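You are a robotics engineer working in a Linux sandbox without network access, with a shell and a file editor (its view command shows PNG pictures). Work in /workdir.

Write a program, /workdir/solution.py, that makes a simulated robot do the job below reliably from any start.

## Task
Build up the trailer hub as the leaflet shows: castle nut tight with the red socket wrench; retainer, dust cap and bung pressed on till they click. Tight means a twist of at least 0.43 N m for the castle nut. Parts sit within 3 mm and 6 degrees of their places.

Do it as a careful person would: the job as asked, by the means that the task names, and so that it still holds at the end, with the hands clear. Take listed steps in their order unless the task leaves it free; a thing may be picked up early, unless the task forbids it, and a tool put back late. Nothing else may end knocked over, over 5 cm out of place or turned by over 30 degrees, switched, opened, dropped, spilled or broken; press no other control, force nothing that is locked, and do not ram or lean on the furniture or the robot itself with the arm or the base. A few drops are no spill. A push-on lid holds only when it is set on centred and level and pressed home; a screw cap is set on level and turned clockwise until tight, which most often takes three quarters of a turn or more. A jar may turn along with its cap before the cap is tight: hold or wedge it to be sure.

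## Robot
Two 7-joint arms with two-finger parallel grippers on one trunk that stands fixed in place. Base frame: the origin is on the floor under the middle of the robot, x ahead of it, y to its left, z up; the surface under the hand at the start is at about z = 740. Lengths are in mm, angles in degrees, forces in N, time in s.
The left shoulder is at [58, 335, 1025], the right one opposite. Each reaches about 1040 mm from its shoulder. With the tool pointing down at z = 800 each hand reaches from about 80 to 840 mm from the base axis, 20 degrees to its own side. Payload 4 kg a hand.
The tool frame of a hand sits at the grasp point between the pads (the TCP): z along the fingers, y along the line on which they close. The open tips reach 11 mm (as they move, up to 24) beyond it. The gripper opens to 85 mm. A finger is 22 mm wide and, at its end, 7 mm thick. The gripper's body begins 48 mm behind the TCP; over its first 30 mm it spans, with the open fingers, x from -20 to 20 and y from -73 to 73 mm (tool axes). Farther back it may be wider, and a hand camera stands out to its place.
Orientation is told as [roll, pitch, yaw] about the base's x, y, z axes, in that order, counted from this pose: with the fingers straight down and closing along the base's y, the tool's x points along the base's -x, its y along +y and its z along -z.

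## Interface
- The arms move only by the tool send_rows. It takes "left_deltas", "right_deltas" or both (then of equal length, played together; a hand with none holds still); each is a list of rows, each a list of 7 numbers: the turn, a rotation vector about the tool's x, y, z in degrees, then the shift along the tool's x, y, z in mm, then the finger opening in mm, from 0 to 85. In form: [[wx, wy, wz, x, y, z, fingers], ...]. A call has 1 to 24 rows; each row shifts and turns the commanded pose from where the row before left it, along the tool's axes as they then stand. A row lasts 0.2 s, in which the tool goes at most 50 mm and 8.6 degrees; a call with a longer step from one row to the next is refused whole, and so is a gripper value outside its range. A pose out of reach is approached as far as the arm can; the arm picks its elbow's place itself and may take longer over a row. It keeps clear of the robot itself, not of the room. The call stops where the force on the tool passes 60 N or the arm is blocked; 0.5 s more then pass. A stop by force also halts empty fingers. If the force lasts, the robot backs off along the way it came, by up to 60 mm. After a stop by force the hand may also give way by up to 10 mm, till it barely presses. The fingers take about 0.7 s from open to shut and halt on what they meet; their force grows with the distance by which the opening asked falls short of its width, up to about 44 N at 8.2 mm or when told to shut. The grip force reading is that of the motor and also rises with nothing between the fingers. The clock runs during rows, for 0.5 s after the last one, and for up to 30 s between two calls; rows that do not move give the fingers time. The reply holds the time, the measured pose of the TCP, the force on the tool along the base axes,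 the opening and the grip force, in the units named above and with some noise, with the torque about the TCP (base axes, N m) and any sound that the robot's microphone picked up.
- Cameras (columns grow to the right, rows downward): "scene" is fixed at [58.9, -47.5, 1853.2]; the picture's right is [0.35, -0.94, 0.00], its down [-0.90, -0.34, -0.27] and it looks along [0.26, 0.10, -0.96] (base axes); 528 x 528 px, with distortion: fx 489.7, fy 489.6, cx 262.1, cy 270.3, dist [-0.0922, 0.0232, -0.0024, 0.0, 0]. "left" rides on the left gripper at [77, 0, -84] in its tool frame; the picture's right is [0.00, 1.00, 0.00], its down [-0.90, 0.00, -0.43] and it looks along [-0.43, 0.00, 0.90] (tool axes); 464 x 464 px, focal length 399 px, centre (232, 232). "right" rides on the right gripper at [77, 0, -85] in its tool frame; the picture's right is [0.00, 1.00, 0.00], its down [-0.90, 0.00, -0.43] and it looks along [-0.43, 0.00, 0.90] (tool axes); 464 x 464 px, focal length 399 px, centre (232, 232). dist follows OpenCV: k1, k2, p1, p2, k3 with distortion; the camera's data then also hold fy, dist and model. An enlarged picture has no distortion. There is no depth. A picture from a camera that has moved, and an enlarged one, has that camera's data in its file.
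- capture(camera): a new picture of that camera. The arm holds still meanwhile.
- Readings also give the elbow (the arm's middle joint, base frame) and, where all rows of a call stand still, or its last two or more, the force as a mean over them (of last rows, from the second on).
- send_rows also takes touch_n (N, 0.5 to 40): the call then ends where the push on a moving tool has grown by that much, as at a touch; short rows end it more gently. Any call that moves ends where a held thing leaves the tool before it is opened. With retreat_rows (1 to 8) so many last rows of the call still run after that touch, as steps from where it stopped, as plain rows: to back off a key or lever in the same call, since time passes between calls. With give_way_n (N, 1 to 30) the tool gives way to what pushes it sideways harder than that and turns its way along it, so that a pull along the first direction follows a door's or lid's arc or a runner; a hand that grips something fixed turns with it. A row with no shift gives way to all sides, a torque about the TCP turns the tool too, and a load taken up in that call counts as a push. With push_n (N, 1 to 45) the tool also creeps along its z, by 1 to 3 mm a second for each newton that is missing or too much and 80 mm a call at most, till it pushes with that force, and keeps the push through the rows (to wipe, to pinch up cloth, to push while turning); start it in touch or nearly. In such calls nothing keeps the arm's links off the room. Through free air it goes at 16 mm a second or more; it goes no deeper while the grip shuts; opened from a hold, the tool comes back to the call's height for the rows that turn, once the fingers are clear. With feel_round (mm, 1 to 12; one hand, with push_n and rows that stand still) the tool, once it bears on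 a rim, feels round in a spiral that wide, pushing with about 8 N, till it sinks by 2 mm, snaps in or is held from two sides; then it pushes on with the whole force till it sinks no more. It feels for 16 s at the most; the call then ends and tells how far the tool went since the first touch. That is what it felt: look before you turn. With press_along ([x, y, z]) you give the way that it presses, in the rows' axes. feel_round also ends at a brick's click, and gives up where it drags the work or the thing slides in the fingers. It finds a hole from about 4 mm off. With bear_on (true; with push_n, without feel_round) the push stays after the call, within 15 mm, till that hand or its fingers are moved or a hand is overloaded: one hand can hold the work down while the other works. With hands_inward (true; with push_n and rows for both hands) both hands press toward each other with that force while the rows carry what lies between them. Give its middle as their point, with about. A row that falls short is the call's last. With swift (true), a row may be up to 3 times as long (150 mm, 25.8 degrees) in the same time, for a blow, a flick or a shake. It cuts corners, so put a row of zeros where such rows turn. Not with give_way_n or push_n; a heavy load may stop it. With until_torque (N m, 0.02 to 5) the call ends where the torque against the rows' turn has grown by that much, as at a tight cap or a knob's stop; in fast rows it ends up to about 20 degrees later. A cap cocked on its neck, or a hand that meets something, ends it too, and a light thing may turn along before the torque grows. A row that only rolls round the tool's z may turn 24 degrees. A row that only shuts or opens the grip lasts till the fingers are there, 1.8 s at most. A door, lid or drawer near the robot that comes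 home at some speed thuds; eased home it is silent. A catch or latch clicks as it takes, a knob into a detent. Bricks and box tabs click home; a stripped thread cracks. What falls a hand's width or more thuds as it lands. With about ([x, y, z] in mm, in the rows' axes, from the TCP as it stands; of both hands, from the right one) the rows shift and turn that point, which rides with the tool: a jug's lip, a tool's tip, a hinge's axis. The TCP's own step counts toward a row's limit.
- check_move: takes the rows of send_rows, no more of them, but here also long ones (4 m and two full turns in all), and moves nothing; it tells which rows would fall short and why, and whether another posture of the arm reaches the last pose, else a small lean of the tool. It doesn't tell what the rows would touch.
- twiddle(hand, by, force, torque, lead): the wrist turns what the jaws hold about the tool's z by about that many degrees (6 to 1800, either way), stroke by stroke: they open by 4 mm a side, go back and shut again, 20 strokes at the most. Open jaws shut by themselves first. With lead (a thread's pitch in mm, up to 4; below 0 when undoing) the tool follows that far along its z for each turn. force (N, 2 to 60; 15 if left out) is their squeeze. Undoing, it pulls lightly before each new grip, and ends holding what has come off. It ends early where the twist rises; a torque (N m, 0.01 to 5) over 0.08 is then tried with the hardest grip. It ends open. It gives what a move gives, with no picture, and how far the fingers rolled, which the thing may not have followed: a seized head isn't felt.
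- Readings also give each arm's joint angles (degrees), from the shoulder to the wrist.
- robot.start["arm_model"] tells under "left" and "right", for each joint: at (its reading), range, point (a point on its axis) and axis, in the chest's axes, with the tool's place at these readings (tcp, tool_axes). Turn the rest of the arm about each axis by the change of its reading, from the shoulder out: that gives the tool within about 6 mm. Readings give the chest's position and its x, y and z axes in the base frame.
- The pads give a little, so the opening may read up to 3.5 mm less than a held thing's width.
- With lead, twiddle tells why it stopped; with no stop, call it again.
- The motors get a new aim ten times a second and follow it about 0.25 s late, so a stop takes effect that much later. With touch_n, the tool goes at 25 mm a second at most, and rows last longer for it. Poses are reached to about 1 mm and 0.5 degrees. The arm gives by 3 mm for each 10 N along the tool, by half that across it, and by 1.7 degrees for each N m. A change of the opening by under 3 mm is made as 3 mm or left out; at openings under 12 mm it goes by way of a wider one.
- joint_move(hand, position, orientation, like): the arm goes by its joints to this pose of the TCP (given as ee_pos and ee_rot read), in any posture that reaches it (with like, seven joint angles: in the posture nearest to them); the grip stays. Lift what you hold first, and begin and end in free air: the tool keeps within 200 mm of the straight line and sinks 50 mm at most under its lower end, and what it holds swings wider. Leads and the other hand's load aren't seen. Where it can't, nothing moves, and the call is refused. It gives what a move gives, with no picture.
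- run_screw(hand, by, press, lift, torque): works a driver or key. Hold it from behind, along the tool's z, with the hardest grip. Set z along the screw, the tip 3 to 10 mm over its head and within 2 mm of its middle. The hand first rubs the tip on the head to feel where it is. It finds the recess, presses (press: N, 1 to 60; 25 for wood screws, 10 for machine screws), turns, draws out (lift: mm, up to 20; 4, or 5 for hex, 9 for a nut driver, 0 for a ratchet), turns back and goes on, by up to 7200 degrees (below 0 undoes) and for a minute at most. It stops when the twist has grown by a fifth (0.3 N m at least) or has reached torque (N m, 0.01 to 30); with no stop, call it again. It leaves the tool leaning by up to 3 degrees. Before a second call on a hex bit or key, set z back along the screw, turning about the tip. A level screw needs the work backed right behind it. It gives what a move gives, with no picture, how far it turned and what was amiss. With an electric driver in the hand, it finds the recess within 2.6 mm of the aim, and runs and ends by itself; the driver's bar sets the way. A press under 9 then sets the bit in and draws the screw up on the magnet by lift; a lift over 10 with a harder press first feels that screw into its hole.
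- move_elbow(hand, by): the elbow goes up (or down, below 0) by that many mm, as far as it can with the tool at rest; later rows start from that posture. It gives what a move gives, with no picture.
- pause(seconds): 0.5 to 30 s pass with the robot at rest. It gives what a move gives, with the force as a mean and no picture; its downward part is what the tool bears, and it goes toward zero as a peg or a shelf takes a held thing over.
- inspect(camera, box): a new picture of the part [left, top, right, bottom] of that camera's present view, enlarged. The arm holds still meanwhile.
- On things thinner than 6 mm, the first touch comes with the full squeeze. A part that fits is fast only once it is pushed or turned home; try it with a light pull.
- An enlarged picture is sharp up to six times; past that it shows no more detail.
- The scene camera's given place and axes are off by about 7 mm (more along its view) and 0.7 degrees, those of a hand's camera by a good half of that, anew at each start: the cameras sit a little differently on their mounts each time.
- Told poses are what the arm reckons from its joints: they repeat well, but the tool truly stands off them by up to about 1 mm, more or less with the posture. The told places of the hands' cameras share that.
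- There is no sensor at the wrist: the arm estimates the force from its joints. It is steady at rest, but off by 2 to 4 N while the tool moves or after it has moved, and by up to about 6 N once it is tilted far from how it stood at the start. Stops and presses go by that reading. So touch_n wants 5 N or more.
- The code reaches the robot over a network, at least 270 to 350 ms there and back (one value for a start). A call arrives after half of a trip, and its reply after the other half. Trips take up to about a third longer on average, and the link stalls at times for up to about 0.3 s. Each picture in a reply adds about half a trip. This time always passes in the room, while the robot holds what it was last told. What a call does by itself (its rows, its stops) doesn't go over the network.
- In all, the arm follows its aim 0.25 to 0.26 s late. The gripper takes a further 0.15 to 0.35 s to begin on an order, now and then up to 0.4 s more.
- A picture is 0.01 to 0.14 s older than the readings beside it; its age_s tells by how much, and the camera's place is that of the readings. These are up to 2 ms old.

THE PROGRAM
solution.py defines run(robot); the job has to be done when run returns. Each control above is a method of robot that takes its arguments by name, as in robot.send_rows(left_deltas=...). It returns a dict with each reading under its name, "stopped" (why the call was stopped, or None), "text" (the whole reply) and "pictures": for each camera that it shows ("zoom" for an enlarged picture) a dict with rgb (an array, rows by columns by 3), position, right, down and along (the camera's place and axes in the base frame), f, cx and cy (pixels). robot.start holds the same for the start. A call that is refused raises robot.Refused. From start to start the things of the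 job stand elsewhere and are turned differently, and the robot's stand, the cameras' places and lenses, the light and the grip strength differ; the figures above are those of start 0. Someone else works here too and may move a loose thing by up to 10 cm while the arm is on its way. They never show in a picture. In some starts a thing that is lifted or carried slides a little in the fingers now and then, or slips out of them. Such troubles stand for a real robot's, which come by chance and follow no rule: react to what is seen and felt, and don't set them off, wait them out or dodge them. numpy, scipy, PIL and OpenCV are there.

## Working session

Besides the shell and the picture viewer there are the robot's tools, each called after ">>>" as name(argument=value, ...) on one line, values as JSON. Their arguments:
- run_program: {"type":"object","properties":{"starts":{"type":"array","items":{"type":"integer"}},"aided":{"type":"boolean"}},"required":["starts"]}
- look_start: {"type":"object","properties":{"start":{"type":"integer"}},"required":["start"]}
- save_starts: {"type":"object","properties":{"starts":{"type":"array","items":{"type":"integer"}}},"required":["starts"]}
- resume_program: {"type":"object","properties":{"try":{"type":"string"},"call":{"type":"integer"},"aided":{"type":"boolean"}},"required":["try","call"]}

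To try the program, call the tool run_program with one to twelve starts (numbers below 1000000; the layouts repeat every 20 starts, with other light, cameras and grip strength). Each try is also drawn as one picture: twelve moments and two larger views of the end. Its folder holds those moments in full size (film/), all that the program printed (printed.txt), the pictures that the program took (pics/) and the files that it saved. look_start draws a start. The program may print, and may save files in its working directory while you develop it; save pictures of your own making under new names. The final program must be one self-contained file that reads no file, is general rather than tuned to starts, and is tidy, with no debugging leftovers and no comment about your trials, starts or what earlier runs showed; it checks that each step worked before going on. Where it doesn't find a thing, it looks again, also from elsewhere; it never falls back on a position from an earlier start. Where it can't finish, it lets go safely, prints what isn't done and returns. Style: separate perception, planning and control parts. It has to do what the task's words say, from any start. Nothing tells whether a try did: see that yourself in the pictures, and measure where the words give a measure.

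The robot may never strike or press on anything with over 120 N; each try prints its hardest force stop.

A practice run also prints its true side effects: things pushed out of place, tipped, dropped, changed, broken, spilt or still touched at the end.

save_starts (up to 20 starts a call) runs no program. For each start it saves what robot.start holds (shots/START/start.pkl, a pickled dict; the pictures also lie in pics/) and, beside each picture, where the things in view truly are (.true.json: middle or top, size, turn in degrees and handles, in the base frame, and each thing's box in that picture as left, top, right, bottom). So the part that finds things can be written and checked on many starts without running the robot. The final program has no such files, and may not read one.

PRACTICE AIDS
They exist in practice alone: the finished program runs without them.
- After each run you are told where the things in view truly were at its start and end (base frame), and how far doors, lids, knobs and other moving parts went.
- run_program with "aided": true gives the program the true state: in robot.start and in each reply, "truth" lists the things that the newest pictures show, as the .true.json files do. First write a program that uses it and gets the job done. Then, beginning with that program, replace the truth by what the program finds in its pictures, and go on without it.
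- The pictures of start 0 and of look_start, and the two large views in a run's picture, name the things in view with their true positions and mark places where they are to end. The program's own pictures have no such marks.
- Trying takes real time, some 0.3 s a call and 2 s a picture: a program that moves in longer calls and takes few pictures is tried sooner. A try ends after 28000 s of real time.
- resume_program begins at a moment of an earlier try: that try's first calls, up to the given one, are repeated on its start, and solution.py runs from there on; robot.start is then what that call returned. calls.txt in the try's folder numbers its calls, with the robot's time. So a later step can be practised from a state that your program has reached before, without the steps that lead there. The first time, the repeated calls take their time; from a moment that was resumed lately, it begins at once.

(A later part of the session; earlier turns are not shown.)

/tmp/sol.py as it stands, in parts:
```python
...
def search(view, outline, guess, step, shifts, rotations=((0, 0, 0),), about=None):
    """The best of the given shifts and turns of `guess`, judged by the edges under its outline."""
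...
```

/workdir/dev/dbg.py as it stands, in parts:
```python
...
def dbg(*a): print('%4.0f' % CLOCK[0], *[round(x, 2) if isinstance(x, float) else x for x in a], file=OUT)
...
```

```bash
cd /workdir; grep -c DROP runs/051*/dbg.txt; show(){ awk -v k="$2" '/^ *[0-9]+ == /{buf=""} {buf=buf"\n"$0} /FAIL/{ if (index(buf,k)) print buf}' runs/051_start$1/dbg.txt | grep -v "fits \[" | cut -c1-190; }; echo 2004; show 2004 washer | head -70; echo 2006; show 2006 "castle nut" | head -70
```

```text
runs/051_start2001/dbg.txt:13
runs/051_start2003/dbg.txt:11
runs/051_start2004/dbg.txt:11
runs/051_start2005/dbg.txt:14
runs/051_start2006/dbg.txt:8
runs/051_start2008/dbg.txt:14
runs/051_start2009/dbg.txt:7
runs/051_start2010/dbg.txt:13
runs/051_start2011/dbg.txt:11
runs/051_start2013/dbg.txt:10
runs/051_start2015/dbg.txt:12
runs/051_start2018/dbg.txt:12
2004

1725 == spindle washer
1725   grasp right [ 420.  -143.1  758. ] roll 180 lean 0.0 aside 0 gap 30
1727   grasp right [ 420.4 -142.1  758. ] roll 190 lean 0.0 aside 0 gap 36
1737   close 0.98 e(0.2 -0.7 0.0 t0) moved [-0.1  0.4  0. ]
1743   gripped [-0.4  0.2  0.1] 32.8 [-1.8  2.8  3.9]
1745   carry [805, 805, 805, 805, 809, 864, 895, 895, 905, 905, 925, 925, 925, 925]
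1748 DROP spindle washer r 33 h 163
1751   seen 0.47 over seat 13.7 tilt 20 e(22.3 36.2 33.5 t63)
1755   fallen? [460.9 -93.7 750. ] 0.4 63 824 e(-11.5 -40.5 1.6 t63)
1755   fallen? [316.6 -62.  750. ] 0.3 49 740 e(-182.0 -20.9 -84.4 t63)
1755   fallen? [ 317. -190.  750.] 0.3 49 740 e(-187.1 -139.5 -84.4 t63)
1755   fallen? [317.2 -90.  750. ] 0.3 48 740 e(-181.9 -64.3 -84.4 t63)
1767   fallen? [528.8 -88.2 750. ] 0.83 64 824 e(0.7 -1.1 1.6 t63)
1767   grasp right [506.9 -41.4 838.7] roll 203 lean 15.0 aside 6 gap -1
1780   close 0.8 e(1.0 -0.9 1.6 t63) moved [0.3 0.3 0. ]
1784   missed
1790   fallen? [316.1 -56.2 750. ] 0.38 51 740 e(-187.1 -11.7 -85.1 t68)
1790   fallen? [ 317. -194.  750.] 0.28 51 740 e(-181.5 -147.1 -85.1 t68)
1790   fallen? [317.  82. 750.] 0.4 50 740 e(-187.4 99.4 -85.1 t68)
1790   fallen? [316.2 -88.5 750. ] 0.29 90 740 e(-203.6 -51.9 -82.6 t68)
1801   fallen? [536. -68. 750.] 0.48 74 824 e(-1.8 -1.5 1.3 t68)
1815   fallen? [315.9 -31.3 750. ] 0.37 57 740 e(-188.8 -19.3 -84.2 t68)
1815   fallen? [ 443.6 -164.4  750. ] 0.48 74 748 e(-50.8 -114.5 -74.7 t68)
1832    posture [304.6  -1.1 960. ] [305.1  -1.1 960. ] [  7.1  41.1 -77.7  99.   41.4  74.8  86.4]
1838   fallen? [646.8 -75.2 750. ] 0.39 84 824 e(-21.8 3.9 1.5 t68)
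1866   fallen? [654.3 -68.  750. ] 0.48 48 740 e(116.3 -13.4 -85.0 t68)
1884   fallen? [317.4  46.  750. ] 0.42 90 740 e(-200.9 104.6 -82.6 t68)
1884   fallen? [317.1 -54.5 750. ] 0.29 58 740 e(-182.6 -10.4 -84.0 t68)
1884   fallen? [317. -20. 750.] -0.0 73 740 e(-201.7 48.1 -82.7 t68)
1898   fallen? [ 443.2 -165.2  750. ] 0.42 64 748 e(-48.1 -116.9 -75.3 t68)
1903   fallen? [ 315.5 -222.5  750. ] 0.29 58 740 e(-184.8 -160.8 -84.0 t68)
1903   fallen? [314.8 -58.8 750. ] 0.36 90 740 e(-204.2 -24.8 -82.6 t68)
1903   fallen? [ 316.  -283.2  750. ] 0.3 58 740 e(-189.1 -259.9 -84.0 t68)
1903   fallen? [ 442.7 -164.5  750. ] 0.49 76 748 e(-51.4 -117.0 -74.7 t68)
1912   fallen? [316.2 -54.9 750. ] 0.59 90 740 e(-203.6 0.6 -82.1 t68)
1912   fallen? [ 317. -193.  750.] 0.28 50 740 e(-181.6 -152.4 -85.1 t68)
1912   fallen? [317.   81.4 750. ] 0.35 50 740 e(-187.5 100.3 -85.1 t68)
1912   fallen? [316.3 -88.  750. ] 0.04 83 740 e(-161.0 -38.7 -82.5 t68)
1921   fallen? [536. -68. 750.] 0.5 74 824 e(-2.1 -0.9 1.3 t68)
1921   fallen? [ 398.  -118.4  750. ] 0.42 69 740 e(-98.9 -72.0 -83.0 t68)
1936   fallen? [316.  -30.4 750. ] 0.4 57 740 e(-188.9 -17.2 -84.2 t68)
1936   fallen? [ 444. -164.  750.] 0.42 74 748 e(-51.0 -109.7 -74.7 t68)
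1942   fallen? [314. -73. 750.] 0.25 68 740 e(-191.9 -54.4 -83.0 t68)
1946   fallen? [432.   46.4 750. ] 0.29 52 739 e(-78.1 77.2 -86.3 t68)
1969   fallen? [316.  107.1 750. ] 0.38 67 740 e(-205.9 171.0 -83.0 t68)
1969   fallen? [316.   59.5 750. ] 0.32 70 740 e(-190.4 114.2 -82.9 t68)
1983   fallen? [653.2 -68.8 750. ] 0.87 67 824 e(0.7 -1.4 0.9 t68)
1983   grasp left [505.8 -40.6 839.1] roll 226 lean 15.0 aside 6 gap -3
1996   close 0.72 e(0.6 -1.6 0.9 t68) moved [-0.1 -0.2  0. ]
2000   missed
2006   fallen? [ 317.9 -114.7  750. ] 0.41 90 740 e(-202.7 -56.5 -82.6 t68)
2006   fallen? [ 318.  -150.7  750. ] 0.29 52 740 e(-186.1 -90.1 -84.9 t68)
2006   fallen? [317.7 111.8 750. ] 0.29 52 740 e(-181.1 146.4 -84.9 t68)
2006   fallen? [317.6  52.3 750. ] 0.29 51 740 e(-181.0 79.3 -84.9 t68)
2015   fallen? [540.  -29.4 750. ] 0.46 59 740 e(16.8 20.9 -83.9 t68)
2026   fallen? [316.  -69.1 750. ] 0.3 57 740 e(-187.1 -15.8 -84.2 t68)
2026   fallen? [ 316.2 -188.4  750. ] 0.27 67 740 e(-193.5 -124.2 -83.1 t68)
2026   fallen? [486.  -93.6 750. ] 0.7 68 824 e(0.5 -1.4 1.0 t68)
2026   fallen? [317.2 -37.6 750. ] 0.2 40 740 e(-194.9 14.4 -87.4 t68)
2049   fallen? [652.3 -66.9 750. ] 0.88 67 824 e(0.6 -1.6 0.9 t68)
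2049   fetch left r 45 az -121 from -85 roll 316 lean 24.0 merit -23 open 24 at [  1.4 -14.8  18.5]
2079   pinched [ 0.8  3.5 -6.8] 4.0 [-3.5  2.   0.2]
2083   carry [910, 910, 875, 796, 790, 790, 790, 790, 790, 790, 790, 790, 790, 790]
2095   set down 0.6 [-3.5  2.6 -1.7]
2105   fallen? [586.6 317.  750. ] 0.55 90 740 e(1.5 -1.4 -0.6 t90)
2105   fallen? [324. 204. 750.] 0.43 90 740 e(-286.1 -132.4 -0.6 t90)
2112   fallen? [594.3 321.8 750. ] 0.84 90 740 e(1.9 -1.0 -0.6 t90)
2112   tip left 90 roll 89 54.0 -90.0
2125   close 0.99 e(1.2 -1.3 -0.6 t90) moved [-0.7 -0.4  0. ]
2006

1122 == castle nut
1122   grasp right [ 594.  -127.4  740. ] roll 185 lean 0.0 aside 0 gap 39
1125   grasp right [ 594.2 -127.7  740. ] roll 185 lean 0.0 aside 0 gap 38
1136   close 0.94 e(-0.7 0.4 0.0 y2 t0) moved [0.1 0.1 0. ]
1148   gripped [ 0.   0.3 -0. ] 24.0 [-2.   0.2  1.9]
1150   carry [790, 790, 790, 790, 790, 810, 855, 875, 875, 910, 925, 935, 935, 935]
1156 DROP castle nut r 17 h 165
1159   seen 0.42 over seat -8.3 tilt 20 e(7.8 24.9 -9.2 y25 t0)
1167   fallen? [492.   -7.7 750. ] 0.47 180 750 e(-46.3 -14.8 -110.0 y4 t0)
1167   fallen? [472.  -31.9 750. ] 0.38 0 824 e(-16.3 -16.7 -36.0 y1 t0)
1180   fallen? [567.1  -2.7 750. ] 0.46 134 824 e(17.2 10.8 -29.5 y5 t0)
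1180   fallen? [589.5 -25.8 750. ] 0.36 32 824 e(16.6 -11.4 -30.7 y3 t0)
1199   fallen? [498.2  81.5 750. ] 0.47 180 824 e(-6.1 40.1 -36.0 y6 t0)
1199   fallen? [522.  80. 750.] 0.38 180 824 e(-6.0 39.9 -36.0 y2 t0)
1199   fallen? [515.  53. 750.] 0.38 24 824 e(-7.7 13.5 -31.4 y5 t0)
1270   fallen? [470.    9.6 750. ] 0.51 24 824 e(-15.4 -3.6 -31.8 y-5 t0)
1270   fallen? [489.  26. 750.] 0.56 148 824 e(-14.6 19.2 -30.8 y-2 t0)
1286   fallen? [517.5  22.9 750. ] 0.51 180 824 e(-2.8 20.0 -36.0 y5 t0)
1286   fallen? [508.6  -1.4 750. ] 0.44 0 824 e(-1.8 -3.9 -36.0 y0 t0)
1313   fallen? [467.  67. 750.] 0.48 28 824 e(-16.7 12.2 -31.2 y-0 t0)
1313   fallen? [490.4  55.4 750. ] 0.34 39 824 e(-15.5 12.7 -30.0 y-12 t0)
1329   fallen? [513.2  85.9 750. ] 0.43 29 824 e(-4.6 15.0 -31.0 y4 t0)
1329   fallen? [530.  80. 750.] 0.4 136 824 e(-7.5 36.3 -29.5 y6 t0)
1329   fallen? [519.  58. 750.] 0.46 29 824 e(-4.6 15.0 -31.0 y3 t0)
1354   fallen? [491.  -9. 750.] 0.42 180 824 e(-13.9 11.6 -36.0 y5 t0)
1354   fallen? [471.7 -33.6 750. ] 0.38 30 824 e(-16.3 -15.0 -31.0 y-2 t0)
1370   fallen? [590.2 -25.1 750. ] 0.39 91 750 e(77.6 -41.8 -104.9 y7 t0)
1370   fallen? [568.  -2. 750.] 0.32 151 824 e(14.9 -12.6 -31.1 y12 t0)
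1393   fallen? [498.9  82.3 750. ] 0.46 180 824 e(-5.6 40.4 -36.0 y-4 t0)
1393   fallen? [522.  84. 750.] 0.4 180 824 e(-5.6 40.3 -36.0 y1 t0)
1393   fallen? [517.  54. 750.] 0.35 33 824 e(-7.1 14.1 -30.6 y1 t0)
1464   fallen? [496.8   4.3 750. ] 0.5 144 741 e(-36.1 -9.3 -113.8 y-11 t0)
1464   fallen? [479. -12. 750.] 0.42 165 750 e(-29.8 -25.1 -107.2 y-1 t0)
1483   fallen? [528.7  -2.9 750. ] 0.45 180 740 e(2.0 -14.5 -120.0 y-6 t0)
1483   fallen? [527.6 -31.1 750. ] 0.42 27 824 e(0.6 -14.1 -31.4 y-5 t0)
1504   fallen? [ 806. -625.  750.] 0.38 63 740 e(276.2 -655.9 -113.1 y-16 t0)
1504   fallen? [ 851. -625.  750.] 0.25 117 740 e(326.1 -640.0 -113.1 y-5 t0)
1504   fallen? [ 881. -625.  750.] 0.37 62 740 e(341.0 -655.7 -113.1 y-1 t0)
1519   fallen? [510.   12.2 750. ] 0.5 180 824 e(-7.3 17.8 -36.0 y1 t0)
1519   fallen? [493.1 -14.5 750. ] 0.38 90 740 e(-34.2 -22.9 -115.0 y1 t0)
1537   fallen? [585.4  13.1 750. ] 0.32 149 824 e(21.0 -7.4 -30.9 y-12 t0)
1537   fallen? [613.7  -0.3 750. ] 0.37 36 824 e(22.0 -7.4 -30.3 y1 t0)
1557   fallen? [535.3 103.1 750. ] 0.39 180 824 e(0.6 46.4 -36.0 y-17 t0)
1557   fallen? [526.6  72.9 750. ] 0.44 30 824 e(-0.5 19.9 -30.9 y9 t0)
1609 FAIL time ([529.0, 27.0, 867.0], 83.0, 0)
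```

```bash
cd /workdir; show(){ awk -v k="$2" '/^ *[0-9]+ == /{buf=""} {buf=buf"\n"$0} /FAIL/{ if (index(buf,k)) print buf}' runs/051_start$1/dbg.txt | grep -v "fits \[" | cut -c1-170; }; echo 2009; show 2009 "==" | grep -v "fallen?.* 0\.[1-4][0-9]* " | head -90; echo 2001; show 2001 "==" | grep -v "fallen?.* 0\.[1-4][0-9]* "| head -30
```

```text
2009

 336 == castle nut
 336   grasp left [396.  -77.8 740. ] roll 64 lean 0.0 aside 0 gap 23
 343   grasp left [395.8 -77.8 740. ] roll 66 lean 0.0 aside 0 gap 23
 353   close 0.98 e(-0.2 0.4 0.0 y0 t0) moved [0.1 0.2 0. ]
 361   gripped [-0.3  0.2 -0.3] 23.9 [ 1.7 -0.7 -0.8]
 363   carry [790, 807, 815, 866, 875, 875, 875, 910, 910, 925, 935, 935, 935, 935]
 372 DROP castle nut r 20 h 165
 374   seen 0.43 over seat 1.3 tilt 0 e(23.3 -6.8 0.8 y4 t0)
 442    posture [452.7 111.4 959.9] [452.5 110.7 960. ] [  72.9   39.5   75.    94.8  -39.3   76.7 -101. ]
 486    posture [ 303.6 -102.1  958.4] [ 304.4 -100.8  960. ] [-14.6  36.4 -87.9 112.4  39.3  70.4  92.7]
 493   fallen? [656.2 -88.2 750. ] 0.04 39 824 e(38.6 -6.3 -30.0 y24 t0)
 610   fallen? [663.8 -91.8 750. ] 0.05 146 824 e(12.8 -8.7 -30.4 y-3 t0)
 635   fallen? [658.4 -89.  750. ] 0.04 143 740 e(133.3 -5.7 -114.2 y9 t0)
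 812 FAIL time ([506.0, -94.0, 867.0], -144.0, 0)

 894 == rubber bung
 894   grasp right [ 556.9 -237.2  740. ] roll 240 lean 0.0 aside 0 gap 27
 902   grasp right [ 558.6 -236.1  740. ] roll 240 lean 0.0 aside 0 gap 27
 913   close 1.0 e(0.5 0.5 0.0 t0) moved [-0.1 -0.5  0. ]
 924   gripped [ 0.4 -0.1 -0.1] 25.2 [-1.  -0.1  1.6]
 926   carry [795, 795, 820, 866, 880, 891, 905, 915, 915, 935, 935, 935, 935, 935]
 929 DROP rubber bung r 55 h 144
 931     ['heard: thud, thud']
 933   seen 0.28 over seat -2.4 tilt 0 e(-262.6 -177.6 880.6 t90)
1258 FAIL the rubber bung isn't to be seen ([796.0, 90.0, 13.0], 73.0, 90)

1432 == dust cap
1432   grasp right [ 646.5 -174.5  740. ] roll 220 lean 0.0 aside 0 gap 27
1435   grasp right [ 646.3 -177.   740. ] roll 220 lean 0.0 aside 0 gap 28
1445   close 1.0 e(0.5 -0.0 0.0 t0) moved [ 0.2 -0.1  0. ]
1456   gripped [-0.1  0.2  0.1] 44.0 [-1.1 -0.9  1.6]
1458   carry [810, 835, 880, 910, 910, 910, 920, 920, 940, 940, 940, 940, 940, 940]
1461 DROP dust cap r 40 h 164
1463   seen 0.3 over seat 3.2 tilt 15 e(-112.6 85.8 118.5 t0)
1576    posture [ 305.4 -100.6  960.8] [305.3 -99.6 960. ] [-12.9  30.1 -79.5 111.1  32.2  66.7 101.1]
1594    posture [455.6 111.3 958.9] [453.4 111.8 960. ] [  72.6   40.5   75.3   94.1  -39.7   77.4 -101.6]
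1798 FAIL the dust cap isn't to be seen ([646.0, -177.0, 759.0], 91.0, 0)
2001

 581 == nut retainer
 581   grasp right [447.5  -8.8 740. ] roll 140 lean 0.0 aside 0 gap 17
 584   grasp right [446.9  -9.5 740. ] roll 140 lean 0.0 aside 0 gap 18
 594   close 1.0 e(-0.4 -1.2 0.0 t0) moved [0.7 0.3 0. ]
 600   gripped [0.3 0.2 0. ] 34.0 [0.9 0.  0.6]
 602   carry [790, 802, 815, 857, 875, 900, 900, 910, 910, 930, 930, 930, 930, 930]
 606 DROP nut retainer r 23 h 165
 607     ['heard: thud']
 609   seen 0.56 over seat 0.6 tilt 0 e(313.7 391.6 865.6 t0)
 613   fallen? [561.4  12.6 750. ] 0.56 130 750 e(281.4 364.1 760.6 t0)
 696   fallen? [ 493.2 -114.8  750. ] 0.52 0 740 e(206.1 235.4 740.0 t0)
 775   fallen? [570.   21.6 750. ] 0.54 164 824 e(315.0 391.7 828.4 t0)
 775   fallen? [529.8  39.3 750. ] 0.54 165 823 e(314.6 391.4 827.7 t0)
 775   fallen? [558.3  58.7 750. ] 0.53 180 824 e(314.7 392.4 824.0 t0)
 790   fallen? [ 492.4 -113.6  750. ] 0.52 44 740 e(206.4 252.0 750.2 t0)
 790   fallen? [446.5 -67.3 750. ] 0.51 113 748 e(193.4 283.5 760.0 t0)
 814   fallen? [ 492.6 -115.   750. ] 0.57 180 748 e(208.4 246.9 748.0 t0)
 904   grasp left [472.4 -97.1 760. ] roll 170 lean 0.0 aside 0 gap 0
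 926   close 0.44 e(205.0 255.0 748.0 t0) moved [-3.4  8.1  0. ]
 931   gripped [ 0.4 -0.2  0.4] 32.6 [ 1.7 -0.4  1.7]
 933   carry [810, 810, 810, 795, 790, 785, 785, 785, 785, 785, 785, 785, 785, 785]
 950   set down -0.5 [ 0.7  0.9 -0.5]
1071 FAIL time ([264.0, -344.0, 6.0], -60.0, 0)
```

```bash
cd /workdir; sec(){ awk -v a=$2 -v b=$3 '$1>=a && $1<=b' runs/051_start$1/dbg.txt | grep -v "fits \[\|posture" | grep -v "fallen?.*\] -\?0\.[0-4][0-9]* " | cut -c1-170; }; grep -n "==" runs/051_start2018/dbg.txt | tail -2; echo 2018 cap; sec 2018 1520 2100 | head -50; echo 2018 bearing; sec 2018 160 560 | head -60
```

```text
280:1538 == castle nut
296:1607 == dust cap
2018 cap
1520   gripped [-0.2  0.4  2. ] 32.8 [-4.2 -0.2  3.5]
1522   carry [785, 790, 795, 795, 795, 795, 805, 805, 805, 805, 805, 805, 805, 805]
1528    held [ 0.6  0.8 -0.1] 0.86 moved [0.5 0.8 0. ] 0.86 ang 0.2
1528   hold 0.86 [ 0.6  0.8 -0.1] e(1.3 0.6 0.0 t180)
1532   set down 18.2 [-2.2  0.1  1.4]
1538 == castle nut
1538   grasp right [ 521.1 -124.6  740. ] roll 191 lean 0.0 aside 0 gap 32
1542   grasp right [ 521.1 -125.1  740. ] roll 193 lean 0.0 aside 0 gap 32
1552   close 0.94 e(1.7 -0.2 0.0 y-1 t0) moved [ 0.5 -0.1  0. ]
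1559   gripped [0.1 0.  0.6] 23.9 [-1.3 -0.1  1.3]
1561   carry [795, 795, 795, 795, 795, 795, 795, 795, 839, 875, 905, 915, 935, 935]
1564 DROP castle nut r 201 h 25
1569   fallen? [511.2 -88.8 750. ] 0.9 0 740 e(0.2 -0.6 -0.0 y-0 t0)
1569   grasp right [512.2 -89.6 740. ] roll 165 lean 0.0 aside 0 gap 30
1582   close 0.96 e(1.0 -0.1 -0.0 y0 t0) moved [0.8 0.5 0. ]
1591   gripped [-0.1  0.1  0.5] 23.9 [-1.1  0.7  0. ]
1593   carry [795, 795, 795, 795, 795, 795, 795, 795, 795, 795, 795, 795, 795, 795]
1596    held [ 0.6 -0.  -1.1] 0.99 moved [ 0.5 -0.  -1. ] 0.97 ang 0.5
1596   hold 0.99 [ 0.6 -0.  -1.1] e(1.7 0.3 1.3 y-0 t0)
1601   set down 1.1 [-2.8  0.5  1.2]
1607 == dust cap
1607   grasp right [277.6  32.5 740. ] roll 120 lean 0.0 aside 0 gap 26
1611   grasp right [277.5  31.9 740. ] roll 120 lean 0.0 aside 0 gap 27
1621   close 0.97 e(1.0 -0.1 0.0 t0) moved [ 0.5 -0.1  0. ]
1630   gripped [-0.1 -0.2  0.4] 44.0 [-2.3  0.6 -0.6]
1632   carry [805, 815, 815, 825, 879, 886, 910, 920, 920, 940, 940, 940, 940, 940]
1635     ['heard: thud']
1635 DROP dust cap r 104 h 122
1662   fallen? [370.8 119.9 750. ] 0.5 95 750 e(1.2 1.3 0.3 t95)
1680   fallen? [404.8 131.5 750. ] 0.79 95 750 e(1.0 -0.4 0.3 t95)
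1707   fallen? [377.  88. 750.] 0.6 95 750 e(-0.7 -0.1 0.3 t95)
1748   fallen? [400. 131. 750.] 0.77 95 750 e(0.2 0.3 0.3 t95)
1748   fetch right r 50 az 161 from 150 roll 265 lean 54.0 merit -12 open 58 at [-9.7  3.4  7.1]
1781   missed
1833   fallen? [404.  132.4 750. ] 0.79 95 750 e(0.9 -0.1 0.3 t95)
1860   fallen? [376.8  88.3 750. ] 0.67 95 750 e(-0.7 -0.1 0.3 t95)
1896   fallen? [399.8 130.9 750. ] 0.74 95 750 e(-0.0 0.5 0.3 t95)
1896   fetch left r 51 az 160 from -160 roll 235 lean 54.0 merit -50 open 62 at [-9.7 -4.3  6.5]
1936   pinched [-67.8 -23.9  23.6] 10.4 [-1.3 -1.5  1.3]
1944   missed
1995   fallen? [376.7  88.  750. ] 0.74 95 750 e(-0.9 -0.3 0.3 t95)
2019   fallen? [400.9 131.1 750. ] 0.71 95 750 e(0.3 0.4 0.3 t95)
2056   fallen? [405.2 132.3 750. ] 0.8 95 750 e(1.0 -0.2 0.3 t95)
2056 FAIL time ([381.0, 117.0, 773.0], -34.0, 95)
2018 bearing
 162   lowered 74.8 [ -1.    0.7 -74.2] [ 0.  -0.7 -0.3]
 168   seen 0.72 over seat 4.9 tilt 7 e(-0.6 0.6 0.4 t8)
 189    pressed [426.7 101.8 822.1] [-5.   1.8 46.9] 37.2 False
 190    stop [425.8 102.4 833.7] [ 1.3 -0.9 -2.5] stopped in row 4 (left hand): the held thing left the tool; the commanded pose is now the 
 192   left -1.4
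 196   seen 0.79 over seat -0.1 tilt 0 e(-0.5 -0.1 0.4 t0)
 196 == large bearing
 196   grasp left [500.1 234.7 740. ] roll 120 lean 0.0 aside 0 gap 31
 200   grasp left [493.7 236.3 740. ] roll 100 lean 0.0 aside 0 gap 27
 211   close 0.98 e(0.2 -0.3 0.5 t0) moved [ 0.5 -0.7  0. ]
 223   gripped [ 0.1 -0.3  1.3] 42.8 [-0.9 -0.4  3. ]
 225   carry [785, 785, 792, 795, 805, 805, 805, 853, 902, 930, 930, 930, 930, 930]
 228 DROP large bearing r 71 h 103
 231   seen 0.57 over seat -9.0 tilt 23 e(-6.5 -137.2 49.4 t180)
 237   fallen? [443.3 235.  750. ] 1.01 180 740 e(-0.6 1.0 0.5 t180)
 237   grasp left [436.4 241.  755. ] roll 230 lean 0.0 aside 0 gap 31
 249   close 0.89 e(0.2 0.1 0.5 t180) moved [ 0.9 -0.8  0. ]
 258   gripped [-0.   0.1 -0.3] 42.4 [-0.5 -0.6  0.2]
 260   carry [790, 790, 790, 790, 790, 790, 790, 790, 790, 790, 790, 790, 790, 790]
 274   set down -0.1 [-0.1 -0.7  0.3]
 285   fallen? [445.9 530.  750. ] 0.99 180 740 e(-1.0 -0.4 0.5 t180)
 285   tip left 180 roll 121 -18.5 72.5
 303   close 0.91 e(0.0 -0.3 0.5 t180) moved [1.  0.1 0. ]
 313   gripped [-0.   0.  -0.2] 42.8 [-0.4  1.6  0.6]
 324   set down 0.8 [ 1.7 -2.   0.1]
 336   fallen? [438.1 522.5 750. ] 0.94 107 740 e(-0.9 0.1 0.3 t108)
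 336   tip left 107 roll 303 54.0 -95
 351   close 0.77 e(-0.1 0.5 0.3 t108) moved [0.8 0.4 0. ]
 356   missed
 366   fallen? [438.1 522.5 750. ] 1.0 107 740 e(-0.7 0.1 0.3 t108)
 366   tip left 107 roll 303 54.0 -95
 382   close 0.78 e(-0.1 0.4 0.3 t108) moved [0.6 0.2 0. ]
 386   missed
 396   fallen? [438.4 522.9 750. ] 0.9 107 740 e(-0.7 0.3 0.3 t108)
 396   grasp left [433.2 528.1 761.5] roll 122 lean 0.0 aside 0 gap 56
 408   close 0.75 e(-0.1 0.2 0.3 t108) moved [ 0.6 -0.2  0. ]
 416   gripped [0.4 0.4 0.2] 42.4 [-0.9 -1.7 -0.8]
 418   carry [795, 795, 795, 795, 795, 795, 795, 795, 795, 795, 795, 795, 795, 795]
 426   set down -0.1 [ 0.2 -1.1  1.1]
 436   fallen? [623.5 453.9 750. ] 1.0 108 740 e(-1.1 0.1 0.3 t107)
 436   tip left 108 roll 85 -41.0 95
 450   close 0.92 e(-0.6 -0.8 0.3 t107) moved [ 0.7 -0.9  0. ]
 461   gripped [ 0.   0.2 -0.5] 42.0 [-0.2 -0.9  2. ]
 474   set down 6.3 [ 0.8 -0.5  0.5]
 486   fallen? [635.3 462.9 750. ] 1.27 0 740 e(-1.6 -0.4 0.5 t0)
 486   grasp left [624.4 459.6 740. ] roll 180 lean 0.0 aside 0 gap 63
 502   close 0.92 e(-0.7 -0.3 0.5 t0) moved [0.9 0.1 0. ]
 513   gripped [-0.2  0.7  1.1] 42.8 [-1.  -1.4  2.1]
 515   carry [785, 785, 785, 785, 785, 785, 815, 815, 795, 785, 800, 835, 925, 925]
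 523    held [-0.   0.2 -0.1] 0.95 moved [-0.7  0.2  0.5] 0.99 ang 1.1
 523   hold 0.95 [-0.   0.2 -0.1] e(0.4 -0.6 1.3 t0)
 534   lowered 75.5 [  0.3  -0.2 -73.5] [ 1.   0.5 -0.2]
 540   seen 0.74 over seat 16.6 tilt 0 e(-0.5 -0.0 0.6 t0)
```

```bash
cd /workdir; sec(){ awk -v a=$2 -v b=$3 '$1>=a && $1<=b' runs/051_start$1/dbg.txt | grep -v "fits \[\|posture" | grep -v "fallen?.*\] -\?0\.[0-4][0-9]* " | cut -c1-170; }; echo 2006 seal; sec 2006 90 480 | head -50; echo 2011; sec 2011 1560 1920 | head -60; echo; echo real slips; grep -H "left the tool" runs/044*/dbg.txt runs/045*/dbg.txt | awk '{print $1,$2,$4,$5,$6,$7}' | head -0; for d in runs/044* runs/045*; do grep -B1 "left the tool" $d/dbg.txt | grep -A1 "carry\|gripped\|hold" | grep "left the tool" | cut -c1-90 | sed "s|^|$d |"; done
```

```text
2006 seal
  96    calib [ 3.8 -2.  -2.1 -0.   0.3  0.1  1.6 -0.7 -0.2] [0.99, 0.99, 0.92, 1.0, 1.0, 1.0] [array([-0.1,  0.1]), array([-0.,  0.]), array([-0. ,  0.1])]
  96 axis left [530.5  49.6 740. ] -0.12
  96 == grease seal
  96   grasp left [366.7  47.1 740. ] roll 180 lean 0.0 aside 0 gap 41
 100   grasp left [367.8  46.2 740. ] roll 180 lean 0.0 aside 0 gap 40
 111   close 0.81 e(0.5 -0.1 0.0 t0) moved [ 0.7 -0.3  0. ]
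 119   gripped [-0.1 -0.5  0.6] 38.9 [-0.8 -0.8  3. ]
 122   carry [785, 785, 785, 785, 795, 795, 805, 851, 901, 930, 930, 930, 930, 930]
 125     ['heard: thud']
 125 DROP grease seal r 30 h 167
 128   seen 0.33 over seat 0.6 tilt 0 e(42.4 29.4 38.1 t172)
 134   fallen? [473.3  23.7 750. ] 0.96 6 752 e(0.7 -0.6 1.0 t172)
 134   grasp left [488.6  19.  754. ] roll 91 lean -15.0 aside 0 gap 13
 150   close 0.38 e(0.4 -0.7 1.0 t172) moved [-0.3 -0.   0. ]
 150   missed
 158   fallen? [477.9  27.7 750. ] 1.08 9 750 e(1.0 -1.0 0.8 t172)
 158   grasp right [488.7  18.5 753.8] roll 319 lean -15.0 aside 3 gap 6
 178   close 0.41 e(-1.6 -1.3 0.8 t172) moved [-2.6 -0.3  0. ]
 178   missed
 187   fallen? [472.   12.6 750. ] 0.8 0 750 e(-2.3 -1.0 -3.0 t172)
 187   grasp left [485.7  19.  750. ] roll 91 lean -15.0 aside 0 gap 11
 208   close 0.4 e(-0.3 -0.8 -3.0 t172) moved [2.  0.2 0. ]
 208   missed
 216   fallen? [477.7  27.7 750. ] 1.0 9 750 e(0.7 -0.9 0.8 t172)
 216   grasp right [488.5  18.5 753.9] roll 20 lean -15.0 aside 6 gap 4
 240   close 0.45 e(-2.5 -0.6 0.8 t172) moved [-3.2  0.3  0. ]
 240   missed
 251   fallen? [471.4  13.6 750. ] 0.8 0 750 e(-2.5 -1.0 -3.0 t172)
 251   grasp right [485.5  19.  750. ] roll 319 lean -15.0 aside 6 gap 9
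 267   close 0.3 e(-1.6 0.6 -3.0 t172) moved [0.9 1.6 0. ]
 267   missed
 277   fallen? [471.5  14.6 750. ] 0.94 7 744 e(-3.0 -1.5 -5.9 t172)
 277   fetch left r 54 az -144 from -146 roll 71 lean -12.0 merit -124 open 58 at [-5.7 -3.8 21.7]
 305   pinched [-0.1 -0.6  1.8] 38.3 [ 0.1 -1.6  2.3]
 311   missed
 320   fallen? [477.1  28.8 750. ] 1.03 9 750 e(0.3 -0.4 0.9 t172)
 331   fallen? [498.   25.9 750. ] 0.89 9 750 e(0.1 -0.4 0.7 t172)
 342   fallen? [481.2   8.4 750. ] 1.07 3 751 e(0.1 -0.9 -0.7 t172)
 361   fallen? [477.3   4.3 750. ] 0.92 8 750 e(-0.0 -0.1 0.7 t172)
 397   fallen? [479.4  14.4 750. ] 0.58 10 744 e(-3.2 3.4 -4.6 t172)
 409   fallen? [471.4  12.8 750. ] 0.93 9 750 e(-1.3 0.5 0.7 t172)
 409   grasp right [486.4  19.9 753.7] roll 230 lean 0.0 aside 0 gap -5
 424   close 0.72 e(-0.6 0.5 0.7 t172) moved [0.7 0.  0. ]
 436   gripped [0.4 0.6 2.3] 39.7 [-1.8 -0.9  0.4]
 438   carry [930, 930, 930, 930, 930, 930, 930, 930, 930, 930, 930, 930, 930, 930]
 441    held [ 0.5 -0.7  1.6] 0.53 moved [ 2.4 -0.7 -0.6] 0.69 ang 3.9
 441   hold 0.69 [ 2.4 -0.7 -0.6] e(0.8 2.3 3.0 t176)
 448    stop [528.8  49.5 895.4] [-0.3  1.1  0.9] stopped in row 5 (right hand): the held thing left the tool; the commanded pose is now the
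 453   seen 0.62 over seat 6.1 tilt 0 e(-0.3 0.7 1.6 t175)
 475    pressed [525.4  48.4 821.7] [-1.  -0.1 47.6] 37.5 False
2011
1564   close 1.0 e(0.3 -1.4 0.0 t0) moved [0.  0.5 0. ]
1574   gripped [0.2 0.4 1.7] 32.8 [-1.4  0.3  5. ]
1576   carry [785, 785, 785, 785, 785, 785, 785, 785, 785, 795, 804, 805, 805, 805]
1580    held [-0.8  2.2 -0.5] 0.95 moved [-1.   2.2 -0.3] 0.97 ang 0.3
1580   hold 0.95 [-0.8  2.2 -0.5] e(0.2 -1.1 0.6 t0)
1586   set down 18.2 [0.4 1.6 0.6]
1592 == red socket wrench
1592   grasp right [ 568.7 -266.6  740. ] roll 119 lean 0.0 aside 0 gap 37
1594   grasp right [ 569.6 -265.5  740. ] roll 119 lean 0.0 aside 0 gap 35
1602   close 0.99 e(0.5 -1.8 0.0 y0 t0) moved [-0.1  0.7  0. ]
1611   gripped [-0.2  0.4 -0.1] 34.7 [-1.   0.1  0.7]
1613   carry [805, 805, 805, 810, 810, 831, 840, 840, 874, 885, 925, 945, 945, 945]
1618     ['heard: thud']
1618 DROP red socket wrench r 67 h 144
1622   seen 0.22 over seat 21.0 tilt 0 e(-4.0 177.7 163.0 y-22 t98)
1631   fallen? [ 624.4 -197.4  750. ] 0.95 98 740 e(2.3 -3.0 -0.4 y1 t98)
1631   grasp right [ 569.6 -147.3  762.3] roll 266 lean 0.0 aside 0 gap -8
1655   close 0.63 e(0.6 -2.2 -0.4 y1 t98) moved [-1.4  0.9  0. ]
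1664   missed
1673   fallen? [ 591.1 -209.5  750. ] 0.88 98 740 e(-0.4 -2.2 -0.4 y1 t98)
1673   grasp right [ 567.1 -146.4  762.3] roll 86 lean 0.0 aside 0 gap -6
1696   close 0.38 e(0.0 -1.8 -0.4 y1 t98) moved [0.4 0.4 0. ]
1700   missed
1708   fallen? [ 589.5 -210.7  750. ] 0.93 98 740 e(-0.3 -2.6 -0.4 y1 t98)
1708   grasp left [ 567.2 -146.8  762.3] roll 156 lean 0.0 aside 0 gap -6
1729   close 0.66 e(-0.8 -1.2 -0.4 y0 t98) moved [0.  1.6 0. ]
1736   gripped [-0.  -0.1  0.7] 34.7 [-1.6 -0.9  1.6]
1738   carry [880, 920, 940, 940, 940, 940, 940, 910, 800, 800, 815, 815, 815, 815]
1746    stop [660.7 428.8 814.1] [-0.7  1.4  1. ] stopped in row 8 (left hand): the held thing left the tool; the commanded pose is now the 
1753   fallen? [690. 373. 750.] 1.02 98 740 e(0.2 -1.4 -0.7 y1 t98)
1753   tip left 98 roll 90 -41.0 95
1772   close 0.58 e(0.4 -1.4 -0.7 y1 t98) moved [ 0.2 -0.1  0. ]
1782   gripped [ 0.4 -0.2  0.7] 34.7 [-1.3 -0.3  2.4]
1794   set down 1.3 [ 0.7 -0.3 -1.3]
1806   fallen? [694.8 421.6 750. ] 0.71 0 740 e(-0.2 -1.1 0.0 y0 t0)
1823   fallen? [642.4 433.  750. ] 0.93 0 740 e(0.2 -1.4 0.0 y0 t0)
1823   grasp left [676.2 417.6 740. ] roll 155 lean 0.0 aside 0 gap 73
1839   close 0.99 e(0.6 -0.7 0.0 y0 t0) moved [0.4 0.7 0. ]
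1848   gripped [-0.1 -0.2  0.2] 34.7 [-2.1  0.4  1.8]
1850   carry [805, 805, 805, 805, 805, 805, 805, 915, 945, 935, 915, 859, 810, 845]
1861   carry fell short [ 562.9 -249.6  833.3] [ 41.7  80.2 -34.9   6.1  19.9  87.2  64.3]
1883    held [ 1.4 -0.7  1.7] 0.92 moved [ 1.3 -0.7  1.6] 0.93 ang 0.1
1883   hold 0.92 [ 1.4 -0.7  1.7] e(-0.4 -2.2 -0.5 y1 t0)
1898   set down -1.8 [-1.3  0.3  0.1]

real slips
runs/044_start9  488    stop [ 623.2 -395.9  802.2] [-1.  -0.1  1.9] stopped in row 5 (right hand): the he
runs/045_start420  199    stop [514.3 245.3 845.4] [ 0.8 -0.7 -1.3] stopped in row 16 (left hand): the held 
runs/045_start420  371    stop [546.4 294.  795.5] [-0.7 -0.7 -0.3] stopped in row 5 (left hand): the held t
runs/045_start569  341    stop [372.7 247.1 789.4] [ 0.7 -0.2  0.1] stopped in row 6 (left hand): the held t
runs/045_start602  231    stop [323.2 140.  793.7] [-1.5 -1.6 -1.4] stopped in row 5 (left hand): the held t
runs/045_start602  263    stop [434.4 112.5 895.3] [-1.2 -0.2 -2.3] stopped in row 14 (left hand): the held 
```

```bash
cd /workdir; python3 - <<'EOF'
import glob,re,collections
F=collections.defaultdict(list); T=collections.defaultdict(list)
for f in sorted(glob.glob('runs/04[0-8]*/dbg.txt')+glob.glob('runs/03[6-9]*/dbg.txt')+glob.glob('runs/051*/dbg.txt')):
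    kind=None
    for l in open(f):
        m=re.search(r'== (.*)',l)
        if m: kind=m[1].replace('fit the ','').replace('tuck ','')[:14]
        m=re.search(r'seen ([\d.-]+) over seat ([\d.-]+) tilt (\d+) e\(([\d.-]+) ([\d.-]+) ([\d.-]+)',l)
        if m:
            e=max(abs(float(m[i])) for i in (4,5,6))
            (F if e>7 else T)[kind].append((float(m[1]),f[5:-8] if e>7 else ''))
for k in T: print(k,'true n',len(T[k]),'lowest',[a for a,_ in sorted(T[k])[:6]],'| false n',len(F[k]),sorted(F[k])[::-1][:5])
EOF
```

```text
grease seal true n 98 lowest [0.6, 0.62, 0.64, 0.66, 0.66, 0.67] | false n 12 [(0.48, '051_start2009'), (0.47, '051_start2004'), (0.45, '043_start7'), (0.44, '043_start5'), (0.44, '043_start4')]
large bearing true n 94 lowest [0.68, 0.69, 0.7, 0.7, 0.71, 0.71] | false n 7 [(0.58, '051_start2011'), (0.58, '043_start0'), (0.57, '051_start2018'), (0.55, '051_start2011'), (0.53, '051_start2011')]
hub casting true n 92 lowest [0.86, 0.86, 0.86, 0.88, 0.88, 0.88] | false n 3 [(0.19, '043_start19'), (0.17, '051_start2010'), (0.11, '043_start19')]
small bearing true n 68 lowest [0.71, 0.75, 0.78, 0.8, 0.81, 0.81] | false n 14 [(0.5, '051_start2013'), (0.49, '051_start2010'), (0.47, '051_start2018'), (0.47, '043_start3'), (0.46, '043_start10')]
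spindle washer true n 62 lowest [0.67, 0.68, 0.7, 0.7, 0.71, 0.72] | false n 31 [(0.6, '043_start8'), (0.59, '043_start1'), (0.58, '043_start1'), (0.57, '043_start1'), (0.56, '043_start8')]
castle nut true n 125 lowest [0.85, 0.86, 0.87, 0.88, 0.89, 0.89] | false n 32 [(0.5, '051_start2005'), (0.49, '047_start12'), (0.46, '047_start12'), (0.46, '043_start13'), (0.45, '047_start12')]
tighten the ca true n 34 lowest [0.83, 0.86, 0.87, 0.87, 0.88, 0.88] | false n 1 [(0.17, '043_start5')]
nut retainer true n 48 lowest [0.68, 0.72, 0.72, 0.73, 0.74, 0.74] | false n 17 [(0.79, '043_start3'), (0.78, '043_start3'), (0.56, '051_start2001'), (0.55, '051_start2018'), (0.55, '051_start2005')]
dust cap true n 50 lowest [0.95, 0.95, 0.95, 0.95, 0.95, 0.95] | false n 8 [(0.31, '043_start9'), (0.3, '051_start2009'), (0.29, '051_start2005'), (0.29, '043_start9'), (0.29, '043_start9')]
rubber bung true n 50 lowest [0.76, 0.93, 0.94, 0.94, 0.94, 0.96] | false n 23 [(0.5, '048_start12'), (0.5, '047_start16'), (0.49, '051_start2005'), (0.49, '047_start16'), (0.47, '047_start16')]
None true n 143 lowest [0.65, 0.66, 0.67, 0.67, 0.69, 0.69] | false n 0 []
```

```bash
cd /workdir; python3 - <<'EOF'
import glob,re,collections
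import numpy as np
L=collections.defaultdict(list)
for f in sorted(glob.glob('runs/04[3-8]*/dbg.txt')+glob.glob('runs/03[7-9]*/dbg.txt')):
    kind=None
    for l in open(f):
        m=re.search(r'== (.*)',l)
        if m: kind=m[1].replace('fit the ','').replace('tuck ','')[:14]
        m=re.search(r'  left ([\d.-]+)',l)
        if m and 'grasp' not in l: L[kind].append(float(m[1]))
for k,v in L.items(): print(k,len(v),sorted(v)[:4],np.median(v),sorted(v)[-4:])
EOF
grep -n "seen 0.7[89]" -B6 -A6 runs/043_start3/dbg.txt | grep -v fits | cut -c1-150 | tail -50
```

```text
grease seal 27 [-2.3, -2.2, -1.9, -1.9] -1.3 [-0.8, -0.6, -0.5, -0.3]
large bearing 27 [-1.4, -1.2, -1.2, -1.0] -0.4 [0.0, 0.1, 0.3, 5.0]
hub casting 24 [-0.9, -0.7, -0.4, -0.3] 0.2 [0.6, 0.7, 0.8, 1.0]
small bearing 24 [-0.8, 0.0, 0.0, 0.1] 0.75 [1.1, 1.1, 1.3, 1.4]
spindle washer 21 [-1.0, -0.3, -0.2, 0.0] 0.5 [0.8, 0.8, 1.0, 1.4]
nut retainer 16 [-1.8, -1.7, -1.3, -0.9] -0.5 [-0.3, -0.3, -0.2, -0.1]
dust cap 16 [-1.3, -1.0, -0.9, -0.1] 0.2 [0.4, 0.4, 0.5, 0.9]
rubber bung 16 [-1.2, -0.1, -0.1, -0.1] 0.2 [0.4, 0.4, 0.6, 0.7]
None 73 [-1.5, -1.5, -1.5, -1.5] -0.3 [0.7, 0.7, 2.9, 17.8]
245-1307   close 1.0 e(-0.8 1.0 0.0 t0) moved [ 0.4 -0.   0. ]
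246-1319   gripped [0.3 0.4 0.6] 32.9 [-1.2  0.3  0.4]
247-1320   carry [790, 790, 790, 790, 790, 790, 815, 849, 870, 883, 910, 930, 930, 930]
248-1324    held [ 0.5 -0.9 -0.3] 0.9 swung [ 0.4 -0.9 -0.2] 0.91 ang 0.1
249-1324   hold 0.9 [ 0.5 -0.9 -0.3] e(20.3 238.3 162.7 t0)
250-1330   lowered 125.8 [ -0.1  -0.1 -23.2] [-0.6  0.1 -0.3]
251:1334   seen 0.79 over seat 0.4 tilt 0 e(19.9 235.8 125.4 t0)
252-1350     ['heard: snap']
253-1350    pressed [528.7   0.4 899.5] [-4.   0.  36.5] 13.9 True
254-1353   left -1.7
255:1356   seen 0.78 over seat -1.0 tilt 0 e(19.7 236.0 124.0 t0)
256-1356 == fit the dust cap
257-1356   grasp right [ 383.1 -251.3  740. ] roll 180 lean 0.0 aside 0 gap 35
258-1360   grasp right [ 384.5 -253.1  740. ] roll 180 lean 0.0 aside 0 gap 36
259-1369   close 0.8 e(-1.6 0.2 0.0 t0) moved [-0.1  0.3  0. ]
260-1378   gripped [-0.5 -0.   0.4] 43.6 [-1.3  1.3  0.3]
261-1380   carry [800, 800, 800, 800, 800, 800, 800, 800, 825, 885, 910, 940, 940, 940]
```

```bash
cd /workdir; ls; wc -l src/*; cat dev/final.sh; ls runs | tail -20
```

```text
__pycache__
dev
pics
runs
shots
solution.py
src
start0
    72 src/a_head.py
   284 src/b_things.py
   501 src/c_see.py
   451 src/d_plan.py
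   207 src/e_control.py
   727 src/f_job.py
  2242 total
#!/bin/bash
# clean build
cd /workdir; cat src/[a-z]_*.py | grep -v '^\s*dbg(' > solution.py
python3 -m py_compile solution.py && python3 dev/lint.py solution.py
049_start1017
049_start1018
049_start1019
049_start1020
049_start1021
049_start1022
049_start1027
050_start1021
051_start2001
051_start2003
051_start2004
051_start2005
051_start2006
051_start2008
051_start2009
051_start2010
051_start2011
051_start2013
051_start2015
051_start2018
```

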